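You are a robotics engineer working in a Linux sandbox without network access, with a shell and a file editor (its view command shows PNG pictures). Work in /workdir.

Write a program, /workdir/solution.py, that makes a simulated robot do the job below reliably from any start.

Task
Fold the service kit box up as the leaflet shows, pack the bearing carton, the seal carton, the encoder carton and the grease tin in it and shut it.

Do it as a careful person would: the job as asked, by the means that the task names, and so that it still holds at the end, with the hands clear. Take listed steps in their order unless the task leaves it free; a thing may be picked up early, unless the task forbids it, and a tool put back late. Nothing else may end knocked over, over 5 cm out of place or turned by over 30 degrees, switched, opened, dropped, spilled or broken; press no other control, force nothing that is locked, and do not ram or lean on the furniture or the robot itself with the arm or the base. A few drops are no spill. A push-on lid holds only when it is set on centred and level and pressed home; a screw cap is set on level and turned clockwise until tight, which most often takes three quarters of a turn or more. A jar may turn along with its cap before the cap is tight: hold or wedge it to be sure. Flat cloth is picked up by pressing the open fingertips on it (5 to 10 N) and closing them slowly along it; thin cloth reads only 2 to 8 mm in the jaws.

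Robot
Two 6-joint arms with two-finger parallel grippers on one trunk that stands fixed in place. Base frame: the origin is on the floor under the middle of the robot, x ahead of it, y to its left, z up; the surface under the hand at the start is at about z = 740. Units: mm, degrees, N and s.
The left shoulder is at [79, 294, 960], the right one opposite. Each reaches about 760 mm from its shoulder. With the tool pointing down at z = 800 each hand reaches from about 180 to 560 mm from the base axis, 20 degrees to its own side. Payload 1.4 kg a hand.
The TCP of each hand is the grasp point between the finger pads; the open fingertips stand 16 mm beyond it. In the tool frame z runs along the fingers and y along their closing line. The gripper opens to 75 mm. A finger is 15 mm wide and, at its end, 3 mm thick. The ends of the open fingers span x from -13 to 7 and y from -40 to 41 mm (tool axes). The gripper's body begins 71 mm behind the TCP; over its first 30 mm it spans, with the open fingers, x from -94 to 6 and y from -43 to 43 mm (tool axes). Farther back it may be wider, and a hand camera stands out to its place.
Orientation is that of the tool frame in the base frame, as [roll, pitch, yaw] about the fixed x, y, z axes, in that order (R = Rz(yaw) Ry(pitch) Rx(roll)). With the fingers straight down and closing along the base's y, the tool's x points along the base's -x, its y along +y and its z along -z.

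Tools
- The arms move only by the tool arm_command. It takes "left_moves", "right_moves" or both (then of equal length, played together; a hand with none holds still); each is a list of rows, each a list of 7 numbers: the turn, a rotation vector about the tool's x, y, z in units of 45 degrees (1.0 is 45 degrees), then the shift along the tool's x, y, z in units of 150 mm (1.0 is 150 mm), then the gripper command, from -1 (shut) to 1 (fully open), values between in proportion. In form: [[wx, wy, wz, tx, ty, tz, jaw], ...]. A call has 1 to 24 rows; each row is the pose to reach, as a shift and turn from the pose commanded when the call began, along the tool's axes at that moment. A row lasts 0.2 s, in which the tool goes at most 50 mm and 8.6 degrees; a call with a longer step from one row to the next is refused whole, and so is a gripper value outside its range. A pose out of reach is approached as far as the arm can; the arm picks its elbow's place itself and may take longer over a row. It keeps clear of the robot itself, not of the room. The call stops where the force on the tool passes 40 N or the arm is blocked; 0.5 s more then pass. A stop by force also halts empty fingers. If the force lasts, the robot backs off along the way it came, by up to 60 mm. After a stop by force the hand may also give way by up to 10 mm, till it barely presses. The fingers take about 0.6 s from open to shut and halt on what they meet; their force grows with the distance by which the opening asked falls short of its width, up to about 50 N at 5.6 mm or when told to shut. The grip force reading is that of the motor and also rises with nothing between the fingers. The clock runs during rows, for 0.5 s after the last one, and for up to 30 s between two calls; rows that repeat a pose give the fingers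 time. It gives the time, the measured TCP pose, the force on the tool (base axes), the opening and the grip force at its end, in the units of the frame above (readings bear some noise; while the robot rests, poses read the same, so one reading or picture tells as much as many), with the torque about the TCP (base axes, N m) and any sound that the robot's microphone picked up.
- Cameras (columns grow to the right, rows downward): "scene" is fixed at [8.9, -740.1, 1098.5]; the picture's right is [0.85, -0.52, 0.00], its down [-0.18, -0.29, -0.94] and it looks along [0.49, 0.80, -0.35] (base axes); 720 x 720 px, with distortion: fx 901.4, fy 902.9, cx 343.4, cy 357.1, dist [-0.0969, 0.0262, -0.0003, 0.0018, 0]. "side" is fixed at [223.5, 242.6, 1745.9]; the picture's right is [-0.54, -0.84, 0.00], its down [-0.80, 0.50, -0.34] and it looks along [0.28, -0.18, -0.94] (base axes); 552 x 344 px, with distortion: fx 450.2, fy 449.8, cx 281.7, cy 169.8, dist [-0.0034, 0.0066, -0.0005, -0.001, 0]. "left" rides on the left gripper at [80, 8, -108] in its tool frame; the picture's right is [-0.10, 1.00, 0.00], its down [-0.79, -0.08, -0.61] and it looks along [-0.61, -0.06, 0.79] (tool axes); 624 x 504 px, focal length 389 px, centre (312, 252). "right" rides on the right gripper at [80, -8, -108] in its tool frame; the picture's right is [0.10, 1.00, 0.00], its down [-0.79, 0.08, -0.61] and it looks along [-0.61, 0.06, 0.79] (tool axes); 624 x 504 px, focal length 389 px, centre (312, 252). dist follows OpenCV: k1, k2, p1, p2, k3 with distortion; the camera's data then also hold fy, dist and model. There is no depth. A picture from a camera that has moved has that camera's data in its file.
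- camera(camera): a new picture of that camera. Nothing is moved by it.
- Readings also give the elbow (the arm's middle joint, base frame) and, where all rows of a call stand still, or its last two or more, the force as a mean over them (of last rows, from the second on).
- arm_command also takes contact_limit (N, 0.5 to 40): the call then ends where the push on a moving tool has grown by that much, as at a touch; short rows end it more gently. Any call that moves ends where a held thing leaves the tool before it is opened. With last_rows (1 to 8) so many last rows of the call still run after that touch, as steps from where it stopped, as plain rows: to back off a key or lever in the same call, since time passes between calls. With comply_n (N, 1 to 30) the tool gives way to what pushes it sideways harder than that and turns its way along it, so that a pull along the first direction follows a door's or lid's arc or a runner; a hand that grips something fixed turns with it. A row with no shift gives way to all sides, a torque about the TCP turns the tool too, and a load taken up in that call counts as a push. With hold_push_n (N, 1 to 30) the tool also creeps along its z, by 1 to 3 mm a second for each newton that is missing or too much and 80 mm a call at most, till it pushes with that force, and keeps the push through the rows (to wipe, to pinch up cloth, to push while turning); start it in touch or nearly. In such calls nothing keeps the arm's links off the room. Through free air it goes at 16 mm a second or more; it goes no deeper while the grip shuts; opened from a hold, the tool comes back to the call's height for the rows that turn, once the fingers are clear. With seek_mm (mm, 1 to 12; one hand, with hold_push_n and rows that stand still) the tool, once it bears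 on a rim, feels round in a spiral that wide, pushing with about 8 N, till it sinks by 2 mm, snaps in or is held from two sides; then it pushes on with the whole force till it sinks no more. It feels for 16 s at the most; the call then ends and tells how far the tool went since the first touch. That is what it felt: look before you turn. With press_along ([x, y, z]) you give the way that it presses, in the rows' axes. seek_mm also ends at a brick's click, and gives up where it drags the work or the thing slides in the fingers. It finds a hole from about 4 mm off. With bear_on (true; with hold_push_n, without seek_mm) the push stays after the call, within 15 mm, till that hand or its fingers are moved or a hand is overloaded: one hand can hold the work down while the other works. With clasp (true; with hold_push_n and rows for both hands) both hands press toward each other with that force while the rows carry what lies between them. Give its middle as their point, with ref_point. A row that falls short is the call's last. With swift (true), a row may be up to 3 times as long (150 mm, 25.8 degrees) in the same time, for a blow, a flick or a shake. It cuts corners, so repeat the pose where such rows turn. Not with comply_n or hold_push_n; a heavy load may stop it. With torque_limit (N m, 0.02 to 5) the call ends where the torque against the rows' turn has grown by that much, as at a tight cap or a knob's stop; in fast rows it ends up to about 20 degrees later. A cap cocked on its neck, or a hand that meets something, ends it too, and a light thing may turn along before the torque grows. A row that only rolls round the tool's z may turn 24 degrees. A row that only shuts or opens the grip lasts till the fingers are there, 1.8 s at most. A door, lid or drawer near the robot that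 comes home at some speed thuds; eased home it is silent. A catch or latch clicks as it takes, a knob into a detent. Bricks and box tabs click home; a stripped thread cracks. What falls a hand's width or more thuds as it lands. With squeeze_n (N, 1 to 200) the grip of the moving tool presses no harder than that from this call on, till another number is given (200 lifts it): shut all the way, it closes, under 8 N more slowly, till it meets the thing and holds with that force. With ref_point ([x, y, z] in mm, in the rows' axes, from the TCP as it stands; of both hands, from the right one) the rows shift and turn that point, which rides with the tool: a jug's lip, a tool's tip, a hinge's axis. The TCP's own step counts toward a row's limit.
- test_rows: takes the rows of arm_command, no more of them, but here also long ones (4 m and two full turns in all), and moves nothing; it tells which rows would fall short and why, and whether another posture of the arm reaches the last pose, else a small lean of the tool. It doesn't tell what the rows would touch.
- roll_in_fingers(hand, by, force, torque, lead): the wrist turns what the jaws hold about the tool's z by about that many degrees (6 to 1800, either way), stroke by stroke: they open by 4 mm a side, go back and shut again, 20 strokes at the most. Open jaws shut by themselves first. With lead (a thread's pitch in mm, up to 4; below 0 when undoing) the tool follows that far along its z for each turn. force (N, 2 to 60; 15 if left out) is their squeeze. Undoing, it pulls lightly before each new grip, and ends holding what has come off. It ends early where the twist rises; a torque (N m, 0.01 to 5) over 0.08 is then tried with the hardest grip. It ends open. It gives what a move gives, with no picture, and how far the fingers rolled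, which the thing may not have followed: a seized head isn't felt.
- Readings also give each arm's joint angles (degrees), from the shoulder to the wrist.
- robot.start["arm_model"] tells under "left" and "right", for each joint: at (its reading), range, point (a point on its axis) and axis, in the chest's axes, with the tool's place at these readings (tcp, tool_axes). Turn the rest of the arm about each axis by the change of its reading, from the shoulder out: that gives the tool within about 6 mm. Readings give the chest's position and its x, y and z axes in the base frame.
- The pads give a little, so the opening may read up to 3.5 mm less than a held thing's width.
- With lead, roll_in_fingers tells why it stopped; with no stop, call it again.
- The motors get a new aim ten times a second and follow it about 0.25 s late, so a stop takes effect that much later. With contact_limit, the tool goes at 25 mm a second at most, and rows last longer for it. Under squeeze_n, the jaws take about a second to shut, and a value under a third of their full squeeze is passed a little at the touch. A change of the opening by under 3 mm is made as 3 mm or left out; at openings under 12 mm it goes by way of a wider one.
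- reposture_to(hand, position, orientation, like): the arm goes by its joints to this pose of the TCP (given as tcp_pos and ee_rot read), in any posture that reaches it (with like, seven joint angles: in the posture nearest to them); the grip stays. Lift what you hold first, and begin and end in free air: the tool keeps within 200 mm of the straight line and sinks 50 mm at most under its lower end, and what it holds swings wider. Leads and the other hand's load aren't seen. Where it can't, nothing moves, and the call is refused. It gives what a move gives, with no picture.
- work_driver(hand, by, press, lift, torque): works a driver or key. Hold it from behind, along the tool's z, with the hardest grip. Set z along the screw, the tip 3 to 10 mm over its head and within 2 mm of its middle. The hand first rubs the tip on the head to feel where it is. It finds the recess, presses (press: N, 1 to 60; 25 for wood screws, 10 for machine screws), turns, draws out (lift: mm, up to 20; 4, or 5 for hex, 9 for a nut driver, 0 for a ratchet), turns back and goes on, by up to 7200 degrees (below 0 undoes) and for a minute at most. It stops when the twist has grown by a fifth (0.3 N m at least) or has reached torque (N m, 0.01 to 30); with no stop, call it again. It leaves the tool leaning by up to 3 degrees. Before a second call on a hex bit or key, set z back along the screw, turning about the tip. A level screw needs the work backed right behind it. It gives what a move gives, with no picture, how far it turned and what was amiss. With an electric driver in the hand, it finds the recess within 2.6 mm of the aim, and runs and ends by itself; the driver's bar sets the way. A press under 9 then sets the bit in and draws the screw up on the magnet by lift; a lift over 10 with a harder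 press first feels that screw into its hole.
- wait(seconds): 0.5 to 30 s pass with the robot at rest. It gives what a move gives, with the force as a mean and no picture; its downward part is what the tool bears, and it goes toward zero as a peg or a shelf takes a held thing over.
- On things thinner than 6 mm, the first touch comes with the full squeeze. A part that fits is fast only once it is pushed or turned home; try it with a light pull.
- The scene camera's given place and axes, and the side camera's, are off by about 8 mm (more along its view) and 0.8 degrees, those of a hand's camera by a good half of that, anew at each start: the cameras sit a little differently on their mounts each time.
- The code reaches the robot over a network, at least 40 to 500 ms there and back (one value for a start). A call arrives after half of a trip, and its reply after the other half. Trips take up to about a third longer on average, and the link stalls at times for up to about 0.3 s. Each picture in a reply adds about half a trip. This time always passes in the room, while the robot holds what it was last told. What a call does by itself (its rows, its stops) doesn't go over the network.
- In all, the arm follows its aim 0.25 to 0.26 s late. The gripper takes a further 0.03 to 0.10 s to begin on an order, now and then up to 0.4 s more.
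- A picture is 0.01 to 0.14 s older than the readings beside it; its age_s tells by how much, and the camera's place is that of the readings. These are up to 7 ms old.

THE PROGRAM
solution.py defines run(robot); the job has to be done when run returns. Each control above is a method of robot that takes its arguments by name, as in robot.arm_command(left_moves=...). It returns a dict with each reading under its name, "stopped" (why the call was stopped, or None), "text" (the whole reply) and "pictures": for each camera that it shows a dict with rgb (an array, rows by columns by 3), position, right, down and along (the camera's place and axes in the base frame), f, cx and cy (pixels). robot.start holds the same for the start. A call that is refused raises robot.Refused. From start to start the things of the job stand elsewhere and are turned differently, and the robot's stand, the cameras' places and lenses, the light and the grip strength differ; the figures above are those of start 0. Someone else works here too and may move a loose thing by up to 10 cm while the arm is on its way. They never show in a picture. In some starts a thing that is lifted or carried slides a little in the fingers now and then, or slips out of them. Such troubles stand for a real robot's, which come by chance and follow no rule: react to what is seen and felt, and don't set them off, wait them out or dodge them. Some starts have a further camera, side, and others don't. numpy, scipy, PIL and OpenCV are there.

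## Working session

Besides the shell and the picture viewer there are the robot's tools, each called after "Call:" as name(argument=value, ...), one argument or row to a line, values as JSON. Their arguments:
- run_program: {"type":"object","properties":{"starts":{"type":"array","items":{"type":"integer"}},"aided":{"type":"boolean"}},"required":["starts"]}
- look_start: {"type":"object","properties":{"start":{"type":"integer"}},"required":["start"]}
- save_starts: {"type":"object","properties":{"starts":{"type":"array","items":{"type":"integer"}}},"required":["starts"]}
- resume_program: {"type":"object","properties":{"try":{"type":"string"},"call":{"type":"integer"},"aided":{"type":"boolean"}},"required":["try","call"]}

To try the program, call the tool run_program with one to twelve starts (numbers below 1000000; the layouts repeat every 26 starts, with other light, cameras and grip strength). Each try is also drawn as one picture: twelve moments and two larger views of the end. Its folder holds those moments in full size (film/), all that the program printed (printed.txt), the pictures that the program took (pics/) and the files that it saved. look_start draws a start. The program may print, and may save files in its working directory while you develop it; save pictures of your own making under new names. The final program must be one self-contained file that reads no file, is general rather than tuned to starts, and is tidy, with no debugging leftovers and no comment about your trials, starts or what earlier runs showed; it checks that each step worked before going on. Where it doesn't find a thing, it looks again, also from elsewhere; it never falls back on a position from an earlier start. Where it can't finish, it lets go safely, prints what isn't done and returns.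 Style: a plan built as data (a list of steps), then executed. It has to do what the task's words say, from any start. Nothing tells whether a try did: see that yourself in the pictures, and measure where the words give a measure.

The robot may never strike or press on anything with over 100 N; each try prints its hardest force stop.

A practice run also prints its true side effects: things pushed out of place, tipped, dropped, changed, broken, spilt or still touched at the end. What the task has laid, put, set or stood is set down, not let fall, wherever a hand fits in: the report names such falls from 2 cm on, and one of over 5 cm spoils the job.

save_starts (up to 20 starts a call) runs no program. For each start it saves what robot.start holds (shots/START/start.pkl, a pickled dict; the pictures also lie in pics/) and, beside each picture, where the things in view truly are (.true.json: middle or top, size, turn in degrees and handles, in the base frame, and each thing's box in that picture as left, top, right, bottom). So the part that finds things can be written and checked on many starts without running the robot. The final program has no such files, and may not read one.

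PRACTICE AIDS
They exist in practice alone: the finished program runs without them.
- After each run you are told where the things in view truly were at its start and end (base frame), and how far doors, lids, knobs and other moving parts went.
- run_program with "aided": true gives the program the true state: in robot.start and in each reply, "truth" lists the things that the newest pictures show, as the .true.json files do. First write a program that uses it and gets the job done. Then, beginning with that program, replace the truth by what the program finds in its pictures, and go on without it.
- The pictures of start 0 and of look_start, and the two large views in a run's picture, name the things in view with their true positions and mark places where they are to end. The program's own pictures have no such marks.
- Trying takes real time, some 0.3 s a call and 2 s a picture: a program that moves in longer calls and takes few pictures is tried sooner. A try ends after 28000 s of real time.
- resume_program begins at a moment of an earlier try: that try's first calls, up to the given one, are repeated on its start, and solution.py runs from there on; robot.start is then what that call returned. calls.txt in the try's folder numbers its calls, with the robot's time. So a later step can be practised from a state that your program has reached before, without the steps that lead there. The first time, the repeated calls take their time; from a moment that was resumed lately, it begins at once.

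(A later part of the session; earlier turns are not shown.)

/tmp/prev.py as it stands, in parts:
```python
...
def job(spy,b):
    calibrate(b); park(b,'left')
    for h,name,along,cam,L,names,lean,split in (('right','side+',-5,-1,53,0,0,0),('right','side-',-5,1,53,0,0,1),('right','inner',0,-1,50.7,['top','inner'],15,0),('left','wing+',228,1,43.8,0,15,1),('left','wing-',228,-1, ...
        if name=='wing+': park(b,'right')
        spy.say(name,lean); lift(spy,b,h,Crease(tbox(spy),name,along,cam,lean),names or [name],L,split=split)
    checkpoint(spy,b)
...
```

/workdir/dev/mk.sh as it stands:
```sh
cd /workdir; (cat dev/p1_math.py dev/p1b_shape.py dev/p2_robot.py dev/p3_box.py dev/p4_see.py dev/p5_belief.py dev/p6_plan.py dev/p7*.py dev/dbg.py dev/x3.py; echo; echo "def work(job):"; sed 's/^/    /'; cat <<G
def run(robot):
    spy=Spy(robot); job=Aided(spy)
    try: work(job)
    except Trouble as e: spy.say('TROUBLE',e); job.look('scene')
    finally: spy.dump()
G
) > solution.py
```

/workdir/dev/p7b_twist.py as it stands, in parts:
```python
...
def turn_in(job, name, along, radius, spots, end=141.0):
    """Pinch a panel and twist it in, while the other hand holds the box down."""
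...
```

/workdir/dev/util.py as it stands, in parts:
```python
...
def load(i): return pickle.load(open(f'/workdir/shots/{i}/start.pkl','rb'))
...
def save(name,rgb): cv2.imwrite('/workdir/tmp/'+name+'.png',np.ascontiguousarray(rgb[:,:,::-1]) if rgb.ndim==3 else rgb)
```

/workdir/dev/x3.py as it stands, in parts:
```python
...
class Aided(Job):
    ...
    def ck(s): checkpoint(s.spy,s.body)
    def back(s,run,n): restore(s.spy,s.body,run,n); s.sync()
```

```bash
cd /workdir; cat dev/p7c_hem.py dev/x3.py dev/dbg.py; cat tmp/body.txt
```

```text
# ----------------------------------------------------- the rolled front wall
# Its state is the front wall's angle and the curl: the sum of the two creases of its top.
# The first of these is the softer one and bends first.

def curled(box, wall, curl):
    top = min(0.83 * curl, 88)
    return box.folded({"front": wall, "top": top, "inner": curl - top})


def hem_start(box, crease):
    """The outer finger's pad takes the inner wall's edge off the table."""
    def goal(curl):
        point = curled(box, curl / 12, curl).on("inner", crease.stance[0], -192.2, -1.5)
        force = 1.4 * crease_moment("top", 0.83 * curl) / 58 * crease.ray(curl + 90) - 7 * crease.ray(curl) + 2 * EZ * (curl > 0)
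        return Goal(point, crease.axes(curl * 0.3 - 6), OPEN, crease.outer_tip(OPEN), force)

    return [goal(0).slack().shifted(7 * crease.out)] + [goal(curl) for curl in np.linspace(0, 66, 7)]


def hem_curl(box, crease):
    """The inner finger curls the top, which brings the front wall off the table."""
    wall0, curl0 = box.angles["front"], box.angles["top"] + box.angles["inner"]
    shapes = [(6, 40, 3), (12, 58, 4), (20, 75, 4), (32, 86, 5), (50, 90, 6)]
    path = []
    for wall, curl, push in [(wall0, curl0, 0)] + [s for s in shapes if s[0] + s[1] > wall0 + curl0 + 10 or s is shapes[-1]]:
        shape = curled(box, wall, curl)
        if wall + curl < 90:
            point = shape.on("inner", crease.stance[0], -192.2, -1.5)
            point[2] = max(point[2] - 15, TABLE + 6)
        else:
            point = shape.on("inner", crease.stance[0], -ROLL_V - 33, -1.5)
        roll = -np.interp(wall + curl, (25, 110), (1, 12))
        path.append(Goal(point, crease.axes(roll), OPEN, crease.inner_tip(OPEN + 3), -push * crease.out))
    return [path[0].shifted(12 * crease.out)] + path


def hem_raise(crease):
    """The outer finger slides under the front wall and stands it up."""
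    def goal(point, force, wall=0):
        return Goal(point, crease.axes(-60 - wall / 10), OPEN, crease.outer_tip(OPEN), force)

    path = [goal(crease.point + far * crease.out + high * EZ, np.zeros(3)) for far, high in ((85, 8), (60, 6), (42, 8))]
    for wall in (28, 42, 56, 68, 78, 85, 89):
        normal = crease.ray(wall + 90)
        path.append(goal(crease.point + 36 * crease.ray(wall) - 1.5 * normal, 0.12 * (wall - 28) * normal, wall))
    return path


def hem_close(box, crease):
    """The outer finger backs the front wall while the jaws close on the inner wall."""
    path = []
    for curl in (50, 65, 80, 92, 104, 116, 128, 140, 160, 180):
        outer = crease.point + np.interp(curl, (50, 120, 180), (36, 30, 22)) * EZ + 2 * crease.out
        span = curled(box, 90, curl).on("inner", crease.stance[0], -ROLL_V - 33, -1.5) - outer
        width, roll = np.linalg.norm(span), -math.degrees(math.atan2(span[2], -span @ crease.out)) * (curl < 150)
        force = -np.interp(curl, (50, 90), (7, 4)) * crease.out - np.interp(curl, (50, 100), (1, 6)) * EZ
        path.append(Goal(outer, crease.axes(roll), width - 2, crease.outer_tip(width), force))
    return path


def roll_front(job):
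    box, ways = job.box, []
    for (crease, cost), hand in product(stances(box, "front", (-15, 0, 15), (-20, -8, 8, 20, 32)), HANDS):
        start, curl, up, close = hem_start(box, crease), hem_curl(box, crease), hem_raise(crease), hem_close(box, crease)
        ways.append(Way(hand, [start[0].shifted(60 * EZ), start[0], start[-1], curl[-1], up[0], up[-1], close[4], close[-1],
                               close[-1].slack(jaw=40).shifted(80 * EZ)], cost, crease))
    spots = list(product((-20, 0, 20), (15, 30, 45)))
    far_back = lambda worker, helper: (helper.detail[1] / 45) ** 2 + ((helper.detail[0] - worker.detail.stance[0]) / 40) ** 2
    worker, helper = best_pair(job.plan(ways, family("front"))[:30], job.plan(pin_ways(box, spots, 23, -17 * crease.out)), far_back)
    hand, arm = worker.hand, job.arms[worker.hand]
    job.note("hem", hand, worker.detail.stance, "%.1f %.1f" % (worker.cost, helper.cost), helper.detail)
    job.make_room(helper)
    down = pin(job, helper)

    def braced(path, shift, **options):
        job.follow({hand: [g.shifted(shift) for g in path], helper.hand: [bracing(down, g.force) for g in path]}, **options)
        job.note("", hand, crease)
        return path[-1].point - arm.at(path[-1].offset)

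    job.travel(hand, worker.goals[0])
    for _ in range(5):
        job.look(hand)
        box = job.box
        crease = Crease(box, "front", *worker.detail.stance)
        if box.angles["front"] > 14:
            break
        if box.on("inner", 0, -192.2)[2] < TABLE + 15:
            beside, *path = hem_start(box, crease)
            shift = job.aim(hand, beside.shifted(6 * EZ)) * (1, 1, 0)
            job.move(hand, beside.shifted(shift, force=-4 * EZ), path[0].shifted(shift, force=-4 * EZ - 3 * crease.out), step=8)
            braced([replace(path[0], force=path[0].force - 4 * EZ)] + path, shift, step=25)
            away = [path[-1].slack().shifted(15 * crease.out), worker.goals[0].shifted(10 * crease.out)]
        else:
            beside, *path = hem_curl(box, crease)
            job.move(hand, beside.shifted(50 * EZ))
            braced(path, job.aim(hand, beside), step=20, hold=3)
            away = [path[-1].slack().shifted(85 * crease.out + 10 * EZ)]
        job.follow({hand: away, helper.hand: [down]}, step=45)
    path = hem_raise(crease)
    job.move(hand, path[0].shifted(25 * EZ + 30 * crease.out))
    shift = job.aim(hand, path[0])
    for goal in path[2:]:
        shift = shift + 0.6 * braced([goal], shift, step=20)
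    job.look("scene"); job.ck()
    for goal in hem_close(box, crease):
        shift = shift + 0.6 * braced([goal], shift, step=15, hold=1, squeeze_n=45)
        shift *= min(1, 30 / np.linalg.norm(shift))
    braced([replace(goal, jaw=0)], shift, hold=6, squeeze_n=200)
    job.look("scene")
    free = goal.slack(jaw=40, offset=crease.outer_tip(10))
    job.follow({hand: [replace(goal, jaw=40, offset=free.offset), free, free.shifted(80 * EZ)], helper.hand: [down]}, step=25)
    job.look(hand)
    unpin(job, helper.hand, down)


TRUE={'side-':'left side','side+':'right side','front ear-':'left front ear','front ear+':'right front ear','back ear-':'left back ear','back ear+':'right back ear','front':'front wall','top':'wall top','inner':'inner wall','back':'back wall','lid':'lid','wing-':'left lid wing','wing+':'right lid wing','flap':'lid flap'}
import time
def defl(a): return '%.0fmm %.0f°'%(np.linalg.norm(a.commanded[0]-a.read_tcp),np.linalg.norm(turn_of(a.commanded[1].T@a.read_axes)))
class Aided(Job):
    def __init__(s,spy):
        if not {'left','right'}<=set(spy.start.get('pictures') or {}): spy.start=pickle.load(open('/workdir/shots/17/start.pkl','rb'))
        super().__init__(spy); s.spy=spy; s.t0=time.time()
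        x,cov=pickle.load(open('/workdir/tmp/belief_17.pkl','rb'))
        for h,a in s.arms.items(): a.error=x[BLOCK[h]][:12].copy(); a.settle()
        s.sync()
    def sync(s):
        T=s.spy.T
        if '' not in T: return
        t=T['']; s.belief.x[54:57]=[t['centre'][0]-.3,t['centre'][1]+.2,t['yaw']]
        for n in TRUE: s.belief.x[FOLD[n]]=T.get(TRUE[n],{'now':0})['now']
        for n,t in T.items():
            if 'carton' in n or 'tin' in n: s.things[n]=Block(vec(*t['centre']),rot(EZ,t['yaw']),vec(*t['size'])/2)
    def look(s,*cams):
        for c in cams:
            p=s.body.picture(c); pickle.dump((c,p,dict(s.spy.T),{h:(a.q,a.width) for h,a in s.arms.items()}),open(f'snap_{s.spy.n}.pkl','wb'))
        s.sync(); s.spy.say('look',s.spy.angles(),'t=%.0f/%.0f'%(s.body.reply['time'],time.time()-s.t0))
    def note(s,tag,*a):
        if len(a)==2 and isinstance(a[1],Crease):
            h,c=a; m=s.arms[h]; o=s.arms[other(h)]; R=m.pose()[1]; f=lambda off:'(%.0f,%.0f)'%((m.at(off)-c.point)@c.out,(m.at(off)-c.point)@c.up)
            s.spy.say('  ',tag,'out',f(c.outer_tip(m.width)),'in',f(c.inner_tip(m.width)),'ph%.0f'%math.degrees(math.atan2(R[:,2]@c.out,-R[:,2]@c.up)),'w%.0f S%.0f'%(m.width,m.grip),m.load.round().astype(int).tolist(),defl(m),'|',o.load.round().astype(int).tolist(),s.spy.angles().split(' box')[0],s.spy.T['']['centre'],s.spy.T['']['yaw'])
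        else: s.spy.say(tag,*a)
    def ck(s): checkpoint(s.spy,s.body)
    def back(s,run,n): restore(s.spy,s.body,run,n); s.sync()


# ---- development aids
import pickle, os, glob
class Spy:
    """Wraps the robot: counts calls, keeps the truth, logs."""
    def __init__(s, robot):
        s.r=robot; s.start=robot.start; s.Refused=robot.Refused; s.n=0; s.T={}; s.log=[]; s.take(robot.start); s.f=open('trace.txt','w')
    def take(s, r):
        for t in r.get('truth') or []: s.T[t['name'].replace('service kit box','').strip()]=t
    def __getattr__(s, name):
        def call(**kw):
            r=getattr(s.r,name)(**kw); s.n+=1; s.take(r)
            s.log.append((s.n,name,{k:v for k,v in r.items() if k!='pictures'},{c:{k:v for k,v in p.items() if k!='rgb'} for c,p in (r.get('pictures') or {}).items()}))
            for x in r['text'].split('\n'):
                if 'reach' in x or 'heard' in x or 'leant' in x or x.startswith('stopped'): s.say('   !',x[:150])
            return r
        return call
    def say(s,*a):
        print(s.n,*a,file=s.f); s.f.flush()
    def ang(s,*names): return '/'.join('%.0f'%s.T[x]['now'] if x in s.T else '?' for x in names)
    def box(s):
        t=s.T['']; return vec(t['centre'][0],t['centre'][1],743),t['yaw']
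    def angles(s):
        t=s.T['']; return ' '.join(f"{''.join(w[0] for w in k.split())}={v['now']:.0f}" for k,v in s.T.items() if 'now' in v and abs(v['now'])>1.5)+f" box {t['centre']} {t['yaw']} {t['tilt']}"
    def dump(s): pickle.dump(s.log,open('log.pkl','wb'))
def checkpoint(spy,b,extra=None):
    pickle.dump(({h:a.__dict__ for h,a in b.arms.items()} and {h:{k:(v.__dict__ if isinstance(v,Goal) else v) for k,v in a.__dict__.items()} for h,a in b.arms.items()},spy.T,extra),open(f'ck_{spy.n}.pkl','wb')); spy.say('CHECKPOINT',spy.n)
def restore(spy,b,run,n):
    A,T,extra=pickle.load(open(glob.glob(f'/workdir/runs/{run}_*')[0]+f'/ck_{n}.pkl','rb')); spy.T=T; spy.n=n
    for h,d in A.items():
        b.arms[h].__dict__.update(d); b.arms[h].goal=Goal(**d['goal'])
    return extra
job.back('043',194)
hand='right'; arm=job.arms[hand]; box=job.box
down=replace(job.arms['left'].goal,force=-20*EZ)
def at(u,lean,high,width,press=0):
    c=Crease(box,'front',u,1,lean)
    return Goal(c.point+high*EZ-3.4*c.out,c.axes(0),width,vec(-5,0,TIP),-press*EZ)
crease=Crease(box,'front',0,1,0)
for high,press in ((20,10),(20,20),(20,26),(20,31),(20,35)):
    job.move(hand,at(-40,-30,high,22,press),hold=3); job.note('p%d'%press,hand,crease)
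job.move(hand,at(-40,-30,25,40),at(-40,-30,90,40)); job.note('off',hand,crease)
unpin(job,'left',down); job.rest('left'); job.rest('right')
job.look('scene','left','right')
job.ck()
```

```bash
cd /workdir; cat dev/p4_see.py dev/p5_belief.py; cat dev/fake.py; cat tmp/d.py dev/tr.sh
```

```text
# ------------------------------------------------------------------ vision

@dataclass
class Camera:
    position: np.ndarray
    axes: np.ndarray  # columns: right, down, along
    focal: np.ndarray
    centre: np.ndarray
    distortion: np.ndarray

    @classmethod
    def of(cls, picture):
        u, _, v = np.linalg.svd(np.column_stack([picture[k] for k in ("right", "down", "along")]))
        return cls(np.array(picture["position"], float), u @ v, vec(picture["f"], picture.get("fy", picture["f"])),
                   vec(picture["cx"], picture["cy"]), np.array(picture.get("dist", np.zeros(5)), float))

    def moved(self, change):
        """Shifted and turned along its own axes."""
        return replace(self, position=self.position + self.axes @ change[:3], axes=self.axes @ turned_by(change[3:]))

    def depth(self, points):
        return (points - self.position) @ self.axes[:, 2]

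    def project(self, points):
        p = (points - self.position) @ self.axes
        return p[..., :2] / np.maximum(p[..., 2:], 10.0) * self.focal + self.centre

    def on_level(self, pixels, z):
        rays = np.concatenate([(pixels - self.centre) / self.focal, np.ones_like(pixels[..., :1])], -1) @ self.axes.T
        return self.position + rays * ((z - self.position[2]) / np.minimum(rays[..., 2:], -1e-3))


CARD_TINT, TABLE_TINT, GREY_TINT = vec(0.43, 0.12), vec(-0.35, 0.04), vec(0.04, 0.02)


def tints(rgb):
    """Red against blue, and green against both: neither depends on the brightness."""
    r, g, b = np.log(rgb + 8).transpose(2, 0, 1)
    return np.dstack([r - b, 2 * g - r - b])


def colour_cast(tint):
    """The camera's cast, and the share of the picture that bears it out."""
    tint = tint[::3, ::3].reshape(-1, 2)
    casts = np.arange(-0.33, 0.33, 0.01)[:, None]
    card, table, grey = (np.abs(tint[:, 0] - t[0] - casts) < 0.04 for t in (CARD_TINT, TABLE_TINT, GREY_TINT))
    k = (card.mean(1) ** 0.25 + table.mean(1) ** 0.25 + 0.5 * grey.mean(1) ** 0.25).argmax()
    offsets = np.vstack([tint[card[k]] - CARD_TINT, tint[table[k]] - TABLE_TINT, np.zeros(2)])
    return np.median(offsets, 0), min(card[k].mean(), table[k].mean())


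class View:
    """A picture freed of distortion. Its warmth is 1 on card, -1 on the table and 0 on grey."""

    def __init__(self, name, picture, casts):
        self.name, self.camera = name, Camera.of(picture)
        rgb, c = np.ascontiguousarray(picture["rgb"]), self.camera
        if c.distortion.any():
            rgb = cv2.undistort(rgb, np.array([[c.focal[0], 0, c.centre[0]], [0, c.focal[1], c.centre[1]], [0, 0, 1]]), c.distortion)
        self.rgb = cv2.GaussianBlur(rgb.astype(np.float32), (0, 0), 0.7)
        tint = tints(self.rgb)
        casts[name] = max(casts.get(name, (0, -1)), colour_cast(tint), key=lambda cast: cast[1])
        self.tint = (tint - casts[name][0]).astype(np.float32)
        self.light = np.log(self.rgb.mean(2) + 8)
        self.warmth = (self.tint[..., 0] - GREY_TINT[0]) / (CARD_TINT[0] - GREY_TINT[0])
        self.warmth = self.warmth.astype(np.float32)
        self.size = vec(rgb.shape[1], rgb.shape[0])

    def sample(self, image, pixels):
        flat = pixels.reshape(1, -1, 2).astype(np.float32)
        out = np.concatenate([cv2.remap(image, flat[:, k:k + 30000], None, cv2.INTER_LINEAR)[0]
                              for k in range(0, flat.shape[1], 30000)])
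        return out.reshape(pixels.shape[:-1] + image.shape[2:])

    def shows(self, pixels, margin=3):
        return ((pixels > margin) & (pixels < self.size - 1 - margin)).all(-1)


def edge_samples(spacing=5.0):
    """Points along the panels' edges: panel index, place, direction."""
    rows = []
    for k, p in enumerate(PANELS.values()):
        for a, b in zip(p.outline, np.roll(p.outline, -1, 0)):
            count = int(np.linalg.norm(b - a) / spacing)
            rows += [(k, a + (b - a) * (i + 0.5) / count, unit(b - a)) for i in range(count)]
    return [np.array(column) for column in zip(*rows)]


EDGE_PANEL, EDGE_PLACE, EDGE_ALONG = edge_samples()


def placed(box, panels, places):
    frames = box.frames()
    r, t = (np.array([frames[n][k] for n in PANELS]) for k in (0, 1))
    return apply(r[panels], places) + t[panels]


def silhouette(box, camera, size, scale=1.0):
    mask = np.zeros((int(size[1] * scale), int(size[0] * scale)), np.uint8)
    for slab in box.slabs().values():
        if camera.depth(slab).max() > 20:
            for face in camera.project(slab):
                corners = np.clip(((face + 0.5) * scale - 0.5) * 8, -1e5, 1e5)
                cv2.fillPoly(mask, [corners.round().astype(np.int32)], 1, shift=3)
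    return mask


def match_outline(view, camera, box, reach):
    """Pair points of the model's outline with the nearest step from card to table colour."""
    out = np.cross(EDGE_ALONG, EZ)
    faces = [EDGE_PLACE + k * CARD / 2 * EZ for k in (1, -1)]
    upper, lower, ahead, beyond = (placed(box, EDGE_PANEL, p) for p in (*faces, faces[0] + EDGE_ALONG, faces[0] + out))
    pixel = camera.project(upper)
    along = camera.project(ahead) - pixel
    normal = along[:, ::-1] * (1, -1) / np.maximum(np.linalg.norm(along, axis=1, keepdims=True), 1e-6)
    normal *= np.sign(((camera.project(beyond) - pixel) * normal).sum(1))[:, None]
    low = ((camera.project(lower) - pixel) * normal).sum(1) > 0
    places = np.where(low[:, None], faces[1], faces[0])
    pixel = np.where(low[:, None], camera.project(lower), pixel)
    mask = silhouette(box, camera, view.size).astype(np.float32)
    keep = view.shows(pixel) & (camera.depth(upper) > 40)
    for distance in (2.5, 5):
        keep &= view.sample(mask, pixel + distance * normal) < 0.3
    steps = np.arange(-reach - 3, reach + 3.1, 0.5)
    lines = pixel[:, None] + steps[:, None] * normal[:, None]
    warmth = view.sample(view.warmth, lines)
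    inside, outside = warmth[:, :-12], warmth[:, 12:]
    drop = (warmth[:, 4:-8] - warmth[:, 8:-4]) * (inside > 0.4) * (outside < -0.5) * view.shows(lines[:, 6:-6])
    best = (drop * (1 - 0.5 * np.abs(steps[6:-6]) / reach)).argmax(1)
    rows = np.arange(len(best))
    keep &= drop[rows, best] > 0.45
    near = np.clip(best[:, None] + np.arange(-3, 4), 0, drop.shape[1] - 1)
    weight = np.maximum(drop[rows[:, None], near], 1e-6) ** 2
    found = pixel + normal * ((steps[6:-6][near] * weight).sum(1) / weight.sum(1))[:, None]
    return EDGE_PANEL[keep], places[keep], found[keep], normal[keep]


def fingertips(view, expected):
    """The tips of the open fingers, where they stand out against card or table."""
    found = []
    for x, y in expected.astype(int):
        window = np.s_[y - 36:y + 70, x - 40:x + 40]
        finger = (np.abs(view.warmth[window]) < 0.55).astype(np.uint8)
        finger = cv2.morphologyEx(finger, cv2.MORPH_OPEN, np.ones((5, 5)))
        labels = cv2.connectedComponents(finger)[1]
        finger = labels == np.bincount(labels[-1], weights=finger[-1]).argmax()
        widths = finger.sum(1)
        top = (widths > 0).argmax()
        if 3 < top < 68 and 10 <= widths[top + 8] <= 21 and 22 <= widths[top + 24] <= 38:
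            found.append(vec(x - 40 + np.nonzero(finger[top:top + 4])[1].mean(), y - 36 + top))
    return np.array(found) if len(found) == 2 else None


# ------------------------------------------------------------------ belief
# One Kalman filter holds the errors of the arms and cameras, the box's place and its folds.

BLOCK = {"left": np.s_[0:18], "right": np.s_[18:36], "scene": np.s_[36:42], "side": np.s_[42:48],
         "blur": np.s_[48:54], "place": np.s_[54:57], "folds": np.s_[57:57 + len(PANELS)]}
FOLD = {name: 57 + k for k, name in enumerate(PANELS)}
ARM_DOUBT = vec(1, 1.5, 1.5, 2.5, 2.5, 2, 6, 6, 5, 0.7, 0.9, 0.4, 3.5, 3.5, 4.5, 0.4, 0.4, 0.4)
CAMERA_DOUBT = vec(6, 6, 9, 0.6, 0.6, 0.6)
PICTURE_DOUBT = vec(0.3, 0.3, 0.3, 0.1, 0.1, 0.1)
FINGER_APEX = np.array([[4.1, -39.5, TIP], [4.1, 39.5, TIP]])


def carried_by():
    """For each pair of panels, whether the first turns with the second's crease."""
    names = list(PANELS)
    table = np.zeros((len(names), len(names)))
    for k, name in enumerate(names):
        while name != "floor":
            table[k, names.index(name)] = 1
            name = PANELS[name].parent
    return table


CARRIED_BY = carried_by()


class Belief:
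    def __init__(self, body):
        self.body, self.casts, self.mounts, self.seen_at = body, {}, {}, {}
        self.x = np.zeros(BLOCK["folds"].stop)
        self.cov = np.diag(np.r_[ARM_DOUBT, ARM_DOUBT, CAMERA_DOUBT, CAMERA_DOUBT, PICTURE_DOUBT,
                                 30, 30, 10, np.full(len(PANELS), 0.2)] ** 2)
        for h, arm in body.arms.items():
            c = Camera.of(body.robot.start["pictures"][h])
            self.mounts[h] = arm.read_axes.T @ (c.position - arm.read_tcp), arm.read_axes.T @ c.axes
            self.seen_at[h] = arm.q

    @property
    def box(self):
        return self.box_of(self.x)

    @staticmethod
    def box_of(x):
        return Box(x[54:56].copy(), x[56], dict(zip(PANELS, x[BLOCK["folds"]])))

    def assume(self, index, value, doubt):
        self.x[index] = value
        self.cov[index, :] = self.cov[:, index] = 0
        index = np.arange(len(self.x))[index]
        self.cov[index, index] = np.square(doubt)

    def loosen(self, index, doubt):
        index = np.arange(len(self.x))[index]
        self.cov[index, index] += np.square(doubt)

    def view(self, name, picture=None):
        view = View(name, picture or self.body.picture(name), self.casts)
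        if name in HANDS:
            place, axes = self.mounts[name]
            tool = view.camera.axes @ axes.T
            view.q = inverse(name, view.camera.position - tool @ place, tool)
            view.width = self.body.arms[name].width
        return view

    def camera(self, view, x=None):
        x = self.x if x is None else x
        error, camera = x[BLOCK[view.name]], view.camera
        if view.name in HANDS:
            (tcp, tool), (place, axes) = true_pose(view.name, view.q, error), self.mounts[view.name]
            camera = replace(camera, position=tcp + tool @ place, axes=tool @ axes)
        return camera.moved(error[-6:])

    def drift(self, view):
        """What the error model leaves out grows with the way that the joints have gone."""
        if view.name in HANDS:
            way = np.sqrt(np.abs(view.q - self.seen_at[view.name]) / 30)
            self.loosen(BLOCK[view.name], np.r_[way * (0.05, 0.08, 0.08, 0.15, 0.15, 0.1), np.zeros(12)])
            self.seen_at[view.name] = view.q

    def learn_mount(self, view):
        """Place a hand's camera by where it sees the open fingertips."""
        place, axes = self.mounts[view.name]
        camera = replace(view.camera, position=place, axes=axes)
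        found = fingertips(view, camera.project(FINGER_APEX)) if view.width > OPEN - 1 else None
        if found is None:
            return False
        mount = np.arange(len(self.x))[BLOCK[view.name]][-6:]
        tips = lambda change: camera.moved(change).project(FINGER_APEX).ravel()
        slope = np.zeros((4, len(self.x)))
        slope[:, mount] = np.transpose([tips(self.x[mount] + e) - tips(self.x[mount]) for e in np.eye(6)])
        gain = self.cov @ slope.T @ np.linalg.inv(slope @ self.cov @ slope.T + 1.5 ** 2 * np.eye(4))
        self.x = self.x + gain @ (found.ravel() - tips(self.x[mount]))
        self.cov = self.cov - gain @ slope @ self.cov
        return True

    def slopes(self, view, x, panels, places, normals):
        """Pixels of points on the box, and how they move along their normals with the state."""
        box, steady = self.box_of(x), self.camera(view, x)
        camera, points = steady.moved(x[BLOCK["blur"]]), placed(box, panels, places)
        pixels = camera.project(points)
        local = np.column_stack([normals * camera.focal, -(normals * (pixels - camera.centre)).sum(1)])
        pull = local @ camera.axes.T / np.maximum(camera.depth(points), 10)[:, None]
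        about = lambda centre: np.radians(np.cross(points - centre, pull))
        by_camera = -np.hstack([pull, about(camera.position)])
        slope = np.zeros((len(points), len(x)))
        for k in range(len(x))[BLOCK[view.name]]:
            other = self.camera(view, x + 0.01 * (np.arange(len(x)) == k))
            slope[:, k] = by_camera @ np.r_[other.position - steady.position, turn_of(other.axes @ steady.axes.T)] / 0.01
        slope[:, BLOCK["blur"]] = np.hstack([by_camera[:, :3] @ camera.axes, by_camera[:, 3:] @ camera.axes])
        slope[:, BLOCK["place"]] = np.column_stack([pull[:, :2], about(box.at(0, 0))[:, 2]])
        for k, (name, (r, t)) in enumerate(list(box.frames().items())[1:]):
            slope[:, FOLD[name]] = about(r @ PANELS[name].pivot + t) @ r @ PANELS[name].axis * CARRIED_BY[panels, k]
        return pixels, slope

    def fit(self, view, reaches=(24, 16, 10, 6, 4, 3)):
        """Draw the model onto the picture's edges. Returns the share of them that agree."""
        self.drift(view)
        self.assume(BLOCK["blur"], 0, PICTURE_DOUBT)
        prior, x = np.linalg.inv(self.cov), self.x.copy()
        for reach in reaches:
            camera = self.camera(view, x).moved(x[BLOCK["blur"]])
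            panels, places, found, normals = match_outline(view, camera, self.box_of(x), reach)
            if len(found) < 12:
                return 0.0
            for _ in range(2):
                pixels, slope = self.slopes(view, x, panels, places, normals)
                miss, scale = ((pixels - found) * normals).sum(1), max(0.7, reach / 4)
                weight = 1 / (scale ** 2 + miss ** 2) / 4
                information = prior + slope.T @ (slope * weight[:, None])
                x = x - np.linalg.solve(information, slope.T @ (weight * miss) + prior @ (x - self.x))
        self.x, self.cov = x, np.linalg.inv(information)
        for h, arm in self.body.arms.items():
            arm.error = x[BLOCK[h]][:12].copy()
        return float((np.abs(miss) < 1.5).mean())
"""A kinematic stand-in for the robot, to check planning without a try."""
import sys,os,time,pickle,json,numpy as np
sys.path.insert(0,'/workdir'); sys.path.insert(0,'/workdir/dev'); os.chdir('/workdir/tmp')
import solution as S, util
from scipy.spatial.transform import Rotation as Ro
class Fake:
    Refused=ValueError
    def __init__(s,i,run=None,n=None):
        s.start=util.load(i); s.start['truth']=list(util.truth(i).values()); s.r={k:v for k,v in s.start.items() if k not in('pictures','truth')}; s.r.update(text='',stopped=None)
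        if run:
            import glob; A=pickle.load(open(glob.glob(f'/workdir/runs/{run}_*')[0]+f'/ck_{n}.pkl','rb'))[0]
            for h in A: s.r[h+'_tcp_pos']=A[h]['commanded'][0]; s.r[h+'_ee_rot']=Ro.from_matrix(A[h]['commanded'][1]).as_euler('xyz',degrees=True)
    def arm_command(s,left_moves=None,right_moves=None,**k):
        for h,m in (('left',left_moves),('right',right_moves)):
            if m:
                R=Ro.from_euler('xyz',s.r[h+'_ee_rot'],degrees=True).as_matrix(); x=np.array(m[-1])
                s.r[h+'_tcp_pos']=s.r[h+'_tcp_pos']+R@x[3:6]*150; s.r[h+'_ee_rot']=Ro.from_matrix(R@S.turned_by(x[:3]*45)).as_euler('xyz',degrees=True); s.r[h+'_grip_width']=(x[6]+1)*37.5
                n=len(m)
        s.r['time']+=.2*n+.5; return dict(s.r)
    def camera(s,camera): return dict(s.r,pictures={camera:s.start['pictures'][camera]})
    def wait(s,seconds): return dict(s.r)
def pin(job,way):
    down=way.goals[0]; job.travel(way.hand,way.goals[-1]); job.move(way.hand,down.slack()); return down
S.pin=pin
t=time.time(); S.run(Fake(int(sys.argv[1]),*sys.argv[2:4])); print(''.join(l[:170].rstrip()+'\n' for l in open('trace.txt') if l.split()[1] not in('look',) and '  ' not in l[:8]),'%.0f s'%(time.time()-t))
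import sys; sys.path.insert(0,'/workdir'); sys.path.insert(0,'/workdir/dev')
import os; os.chdir('/workdir/tmp')
from solution import *
import util
np.set_printoptions(precision=1,suppress=True,linewidth=170)
class F:
    Refused=ValueError
    def __init__(s,i): s.start=util.load(i); s.start['truth']=list(util.truth(i).values())
def mkjob(i=17): return Aided(Spy(F(i)))
cd /workdir; date +%T; cat $(ls -d runs/* | tail -1)/trace.txt | sed -E "s/ (${1:-xx})=[-0-9]+//g; s/\.0//g" | cut -c1-200
```

View /workdir/start0/pics/000_scene.png

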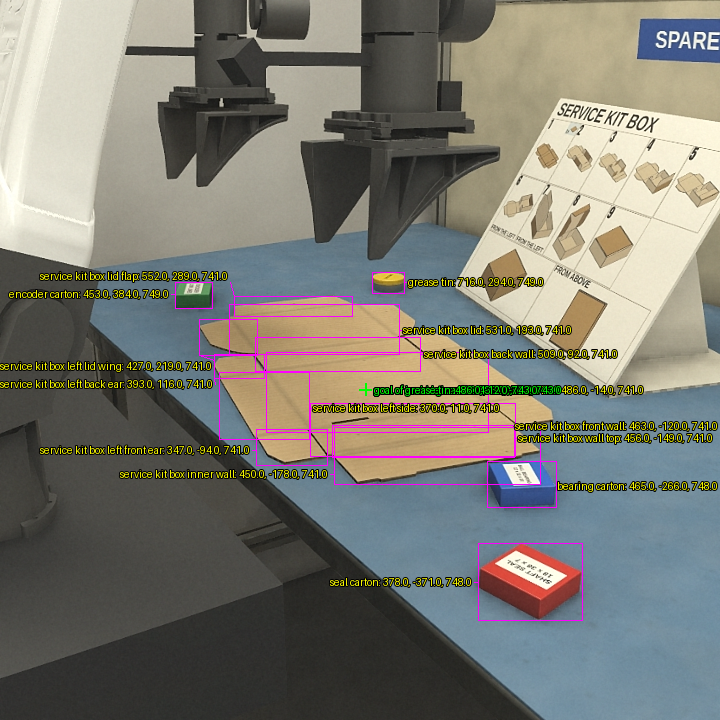

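```bash
cd /workdir; ls runs/044_start17 runs/044_start17/pics runs/044_start17/film; cat runs/044_start17/trace.txt; cat runs/034_start17/trace.txt | cut -c1-220
```

```text
runs/044_start17:
calls.txt
ck_206.pkl
film
film.png
log.pkl
pics
printed.txt
snap_204.pkl
snap_205.pkl
snap_206.pkl
solution.py
trace.txt

runs/044_start17/film:
00_337s.png
01_337s.png
02_353s.png
03_353s.png
04_353s.png
05_353s.png
06_371s.png
07_371s.png
08_371s.png
09_371s.png
10_371s.png
11_371s.png

runs/044_start17/pics:
240_scene.json
240_scene.png
250_scene.json
250_scene.png
251_left.json
251_left.png
252_right.json
252_right.png
195    p10 out (13,25) in (-8,24) ph1 w21 S0 [1, 0, 12] 29mm 2° | [2, 0, 19] lbe=80 ls=89 lfe=90 fw=90 wt=81 iw=100 rs=89 rfe=90 rbe=79 [392.0, -80.0, 741.0] 5.0
196    p20 out (14,23) in (-7,22) ph1 w21 S0 [-1, 2, 20] 52mm 2° | [2, -2, 18] lbe=80 ls=89 lfe=90 fw=90 wt=81 iw=100 rs=89 rfe=90 rbe=79 [392.0, -80.0, 741.0] 5.0
197    p26 out (15,22) in (-7,22) ph1 w21 S0 [-9, -2, 24] 67mm 3° | [2, -2, 19] lbe=80 ls=89 lfe=90 fw=90 wt=81 iw=100 rs=89 rfe=90 rbe=79 [392.0, -80.0, 741.0] 5.0
198    p31 out (15,22) in (-7,21) ph1 w21 S0 [-6, 0, 27] 79mm 4° | [2, -2, 19] lbe=80 ls=89 lfe=90 fw=90 wt=81 iw=100 rs=89 rfe=90 rbe=79 [392.0, -80.0, 741.0] 5.0
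199    p35 out (15,20) in (-7,19) ph2 w21 S0 [-6, -1, 31] 87mm 5° | [2, -1, 19] lbe=80 ls=89 lfe=90 fw=90 wt=81 iw=99 rs=89 rfe=90 rbe=79 [392.0, -80.0, 741.0] 5.0
200    off out (17,71) in (-23,70) ph1 w40 S0 [1, -1, 0] 10mm 3° | [2, -2, 19] lbe=80 ls=89 lfe=90 fw=90 wt=81 iw=98 rs=89 rfe=90 rbe=79 [392.0, -80.0, 741.0] 5.0
206 look lbe=80 ls=89 lfe=90 fw=90 wt=81 iw=98 rs=89 rfe=90 rbe=79 box [392.0, -79.0, 741.0] 5.0 0 t=370/10
206 CHECKPOINT 206
105 twist back ear- left ((-119, 40, -1, 0), 16, np.float64(23.9)) 1.7 0.1 (-45, -160)
109 look ls=76 lfe=79 rs=78 rfe=79 rbe=79 box [392.0, -78.0, 742.0] 2.0 0 t=221/6
114 pinched 2.2 lbe=24 ls=91 lfe=79 rs=78 rfe=79 rbe=79 box [388.0, -77.0, 743.0] 3.0 1
116 twisted 2.2 [-2.  1. -0.] lbe=141 ls=92 lfe=79 rs=78 rfe=79 rbe=79 box [388.0, -77.0, 742.0] 3.0 0
119 look lbe=80 ls=76 lfe=79 rs=78 rfe=79 rbe=79 box [388.0, -77.0, 742.0] 3.0 0 t=242/19
120 CHECKPOINT 120
120 hem right (-15, 1, 8) 1.0 2.0 (-20, 45)
124 look lbe=80 ls=76 lfe=79 rs=78 rfe=79 rbe=79 box [388.0, -77.0, 741.0] 3.0 0 t=255/27
128     out (25,51) in (-50,46) ph4 w75 S0 [5, 3, -1] 5mm 2° | [0, 5, 16] lbe=80 ls=76 lfe=79 wt=15 iw=3 rs=78 rfe=79 rbe=79 [388.0, -77.0, 741.0] 3.0
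130 look lbe=80 ls=76 lfe=79 wt=15 iw=3 rs=78 rfe=79 rbe=79 box [388.0, -77.0, 741.0] 3.0 0 t=264/32
134     out (100,51) in (27,68) ph-13 w75 S0 [2, -4, -1] 16mm 4° | [1, 4, 15] lbe=80 ls=76 lfe=79 fw=31 wt=71 iw=16 rs=78 rfe=79 rbe=79 [388.0, -77.0, 741.0] 3.0
135     out (67,48) in (-2,76) ph-22 w75 S0 [5, -1, 1] 10mm 2° | [1, 2, 17] lbe=80 ls=76 lfe=79 fw=51 wt=72 iw=15 rs=78 rfe=79 rbe=79 [388.0, -77.0, 741.0] 3.0
136     out (25,13) in (-35,57) ph-36 w75 S1 [0, 0, 9] 36mm 7° | [2, 2, 17] lbe=80 ls=82 lfe=120 fw=79 wt=80 iw=15 rs=83 rfe=117 rbe=79 [388.0, -77.0, 741.0] 3.0
137 look lbe=80 ls=82 lfe=120 fw=79 wt=80 iw=15 rs=83 rfe=117 rbe=79 box [388.0, -77.0, 741.0] 3.0 0 t=272/36
138    ! stopped in row 5 (right hand): the held thing left the tool; the commanded pose is now the measured one
138 TROUBLE stopped in row 5 (right hand): the held thing left the tool; the commanded pose is now the measured one
139 look lbe=80 ls=87 lfe=124 fw=86 wt=81 iw=14 rs=87 rfe=120 rbe=79 box [389.0, -74.0, 741.0] 3.0 0 t=275/39
```

```bash
cd /workdir; python3 -c "
from PIL import Image
a=Image.open('runs/044_start17/pics/250_scene.png');b=Image.open('runs/044_start17/pics/251_left.png');c=Image.open('runs/044_start17/pics/252_right.png')
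o=Image.new('RGB',(720+624,1008));o.paste(a,(0,0));o.paste(b,(720,0));o.paste(c,(720,504));o.save('tmp/s.png')"; ls tmp | head -80; python3 -c "
import json;d=json.load(open('/workdir/shots/17/pics/000_scene.true.json'));print(json.dumps(d)[:3000])"
```

```text
022_start17.pkl
022_start43.pkl
a.png
all0.png
all1.png
belief_17.pkl
belief_43.pkl
body.txt
c2.py
c3.py
c4.py
ck_102.pkl
ck_116.pkl
ck_118.pkl
ck_152.pkl
ck_159.pkl
ck_166.pkl
ck_174.pkl
ck_194.pkl
ck_206.pkl
ck_25.pkl
ck_38.pkl
ck_62.pkl
ck_75.pkl
ck_76.pkl
ck_89.pkl
d.py
e.py
lay.png
lay.py
leaf19.png
leaf21.png
log.pkl
rect.png
s.png
snap_1.pkl
snap_10.pkl
snap_101.pkl
snap_107.pkl
snap_109.pkl
snap_115.pkl
snap_117.pkl
snap_119.pkl
snap_122.pkl
snap_124.pkl
snap_127.pkl
snap_129.pkl
snap_132.pkl
snap_134.pkl
snap_139.pkl
snap_142.pkl
snap_144.pkl
snap_149.pkl
snap_15.pkl
snap_151.pkl
snap_153.pkl
snap_154.pkl
snap_159.pkl
snap_163.pkl
snap_165.pkl
snap_167.pkl
snap_171.pkl
snap_173.pkl
snap_175.pkl
snap_187.pkl
snap_194.pkl
snap_196.pkl
snap_20.pkl
snap_204.pkl
snap_205.pkl
snap_206.pkl
snap_28.pkl
snap_38.pkl
snap_42.pkl
snap_47.pkl
snap_5.pkl
snap_52.pkl
snap_57.pkl
snap_65.pkl
snap_67.pkl
{"time_s": 0.0, "things": [{"name": "service kit box", "centre": [391.0, -77.0, 741.0], "size": [183.0, 163.0, 3.0], "yaw": 0.0, "tilt": 0, "foot_top_z": [740.0, 743.0], "box": [304, 358, 445, 420]}, {"name": "bearing carton", "centre": [302.0, -438.0, 748.0], "size": [44.0, 44.0, 17.0], "yaw": 109.0, "tilt": 0, "foot_top_z": [740.0, 757.0], "box": [223, 513, 269, 558]}, {"name": "service kit box inside", "top": [391.0, -75.0, 743.0], "size": [156.0, 126.0], "yaw": 0.0}, {"name": "seal carton", "centre": [438.0, -441.0, 748.0], "size": [50.0, 46.0, 16.0], "yaw": -105.0, "tilt": 0, "foot_top_z": [740.0, 756.0], "box": [345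, 527, 407, 582]}, {"name": "encoder carton", "centre": [551.0, 367.0, 749.0], "size": [62.0, 46.0, 19.0], "yaw": 67.0, "tilt": 0, "foot_top_z": [740.0, 759.0], "box": [470, 279, 504, 300]}, {"name": "grease tin", "centre": [265.0, 311.0, 749.0], "size": [46.0, 46.0, 18.0], "yaw": 45.0, "tilt": 0, "foot_top_z": [740.0, 758.0], "box": [330, 282, 353, 297]}, {"name": "service kit box left back ear", "centre": [273.0, 31.0, 741.0], "handles": [[283.0, 54.0, 741.0]], "moves": "turns", "axis": [1.0, 0.0, 0.0], "pivot": [272.0, 2.0, 741.0], "now": 0.0, "shut_open": [90.0, 0.0], "box": [297, 342, 334, 359]}, {"name": "service kit box left lid wing", "centre": [284.0, 138.0, 741.0], "handles": [[267.0, 151.0, 741.0]], "moves": "turns", "axis": [0.0, 1.0, 0.0], "pivot": [304.0, 135.0, 741.0], "now": 0.0, "shut_open": [90.0, 0.0], "box": [319, 313, 352, 345]}, {"name": "service kit box back wall", "centre": [391.0, 31.0, 741.0], "moves": "turns", "axis": [1.0, 0.0, 0.0], "pivot": [391.0, 5.0, 741.0], "now": -0.0, "shut_open": [90.0, 0.0], "box": [329, 345, 445, 368]}, {"name": "service kit box left side", "centre": [272.0, -76.0, 741.0], "moves": "turns", "axis": [0.0, 1.0, 0.0], "pivot": [299.0, -77.0, 741.0], "now": 0.0, "shut_open": [90.0, 0.0], "box": [269, 356, 328, 408]}, {"name": "service kit box lid", "centre": [391.0, 134.0, 741.0], "moves": "turns", "axis": [1.0, 0.0, 0.0], "pivot": [391.0, 58.0, 741.0], "now": 0.0, "shut_open": [90.0, 0.0], "box": [337, 312, 448, 353]}, {"name": "service kit box left front ear", "centre": [272.0, -184.0, 741.0], "handles": [[283.0, -207.0, 741.0]], "moves": "turns", "axis": [-1.0, 0.0, 0.0], "pivot": [272.0, -155.0, 741.0], "now": -0.0, "shut_open": [90.0, 0.0], "box": [262, 403, 303, 430]}, {"name": "service kit box front wall", "centre":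 [390.0, -185.0, 741.0], "moves": "turns", "axis": [-1.0, 0.0, 0.0], "pivot": [390.0, -158.0, 741.0], "now": -0.0, "shut_open": [90.0, 0.0], "box": [295, 408, 438, 442]}, {"name": "service kit box wall top", "centre": [390.0, -215.0, 741.0], "moves": "turns", "axis": [-1.0, 0.0, 0.0], "pivot": [390.0, -211.0, 741.0], "now": -0.0, "shut_open": [90.0, 0.0], "box": [296, 427, 433, 443]}, {"name": "service kit box inner wall", "centre": [390.0, -244.0, 741.0], "handles": [[390.0, -262.0, 741.0]], "moves": "turns", "axis": [-1.0, 0.0, 0.0], "pivot": [390.0, -218.0, 
```

View /workdir/tmp/s.png

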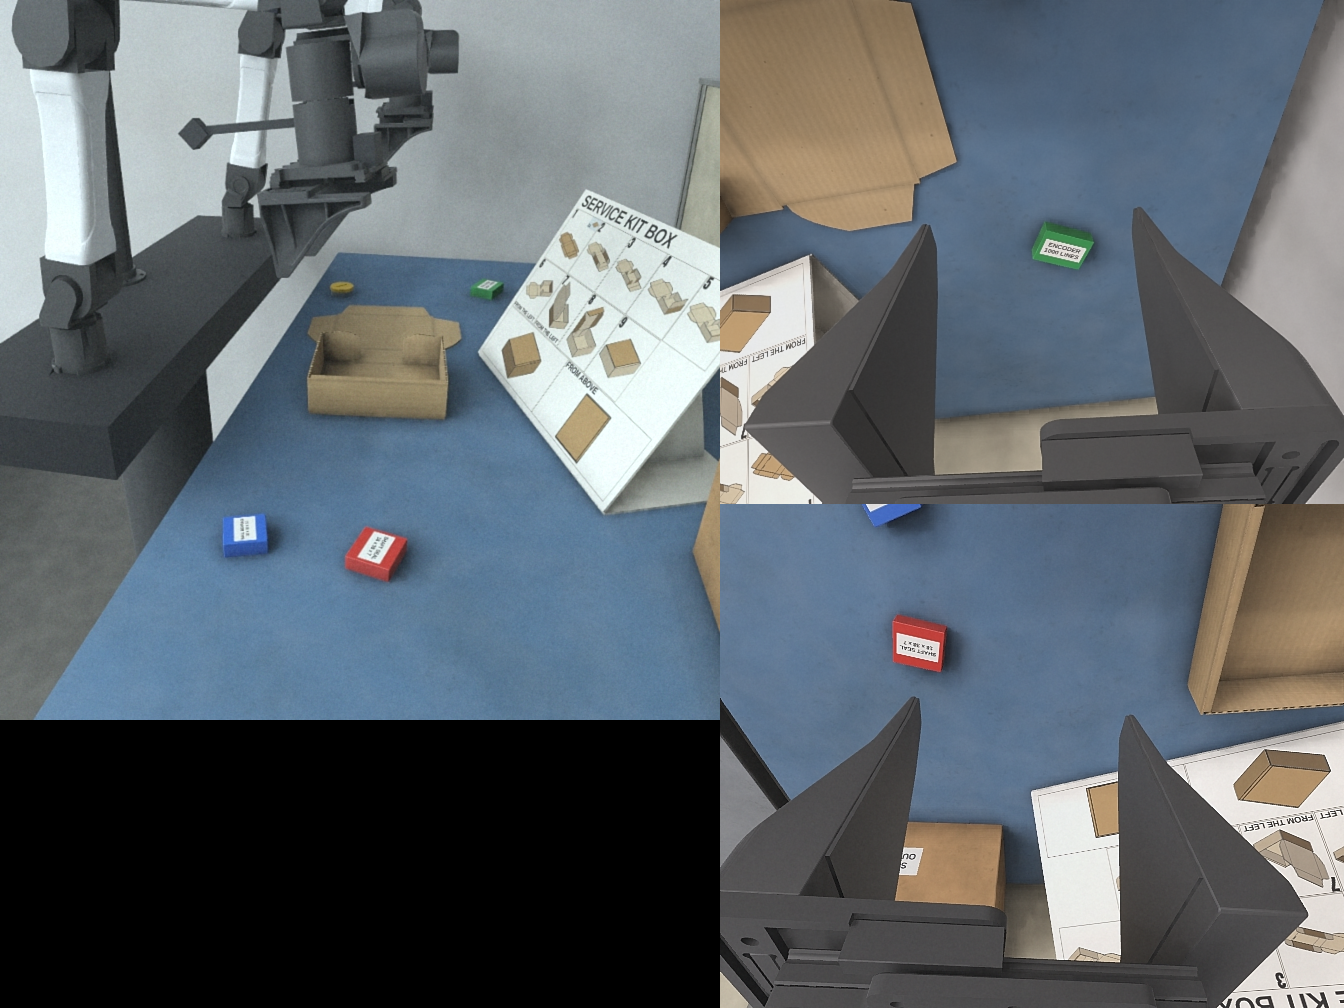

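View /workdir/tmp/leaf19.png

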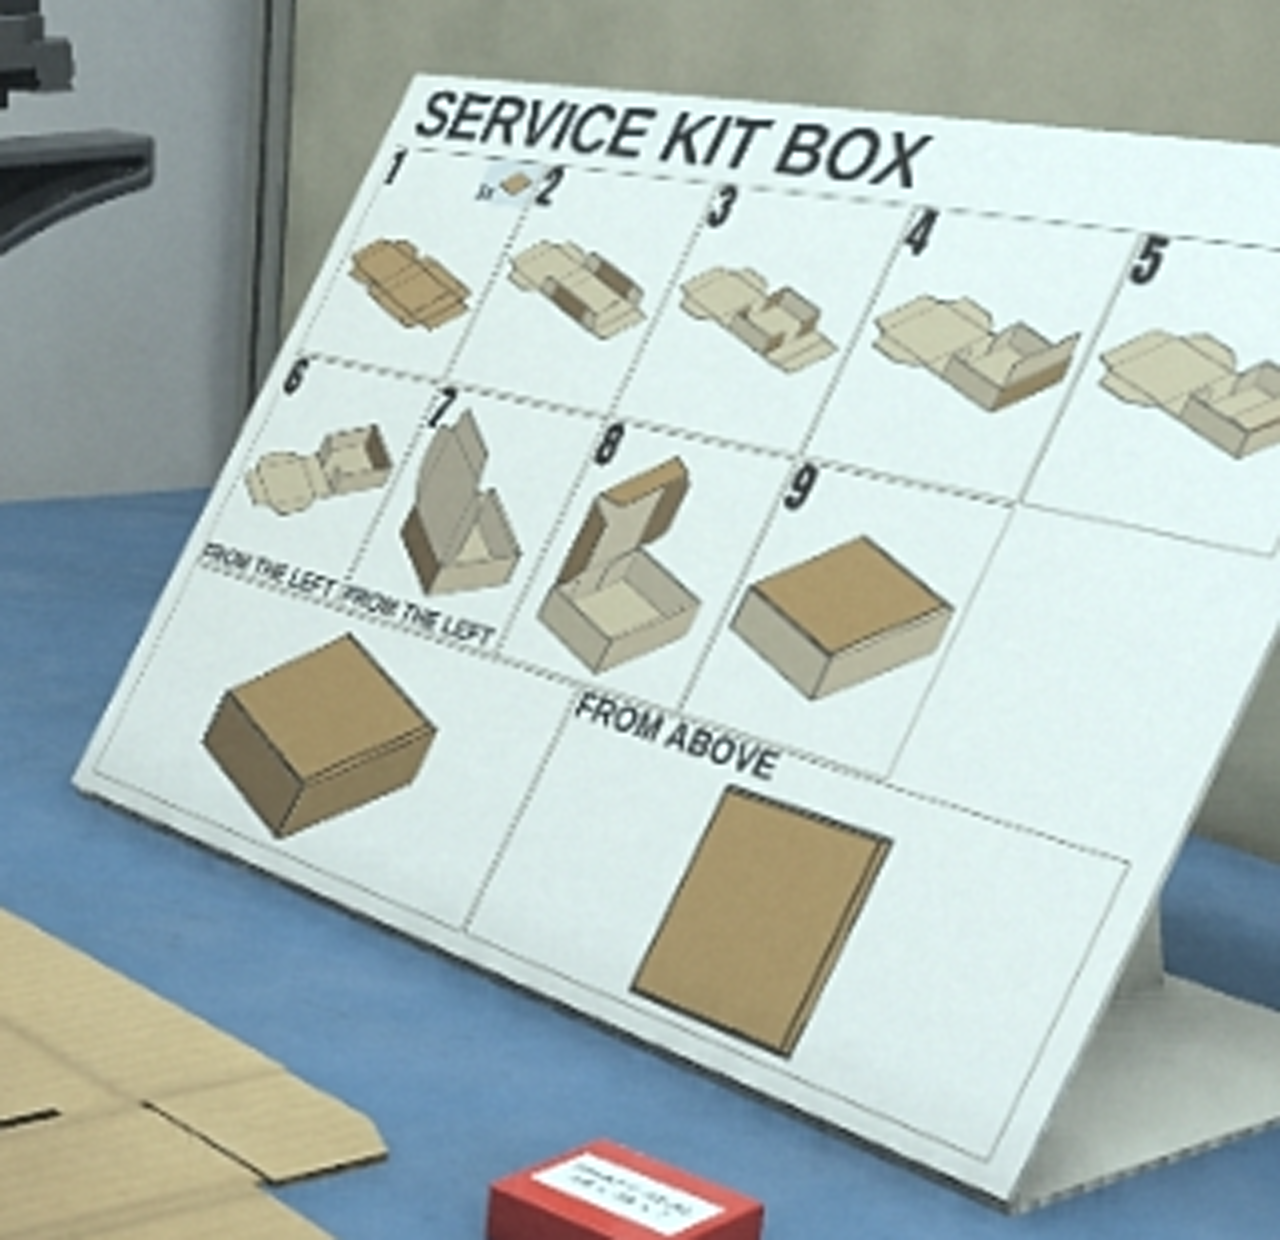

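```bash
cd /workdir; cat > tmp/body.txt <<'E'
job.back('031',63)
turn_in(job,'front ear+',119,40,[(u, v) for u in (-45, 0, 45) for v in (30, 110, 160)],end=166)
job.ck()
E
bash dev/mk.sh < tmp/body.txt; python3 dev/fake.py 17 031 63
```

```text
63 twist front ear+ right ((119, 40, 1, 15), 16, np.float64(-0.2)) 1.0 0.2 (0, 160)
70 pinched 0.0 ls=76 rs=78 box [392.0, -78.0, 741.0] 2.0 0
73 twisted 0.0 [0. 0. 0.] ls=76 rs=78 box [392.0, -78.0, 741.0] 2.0 0
77 CHECKPOINT 77
 2 s
```

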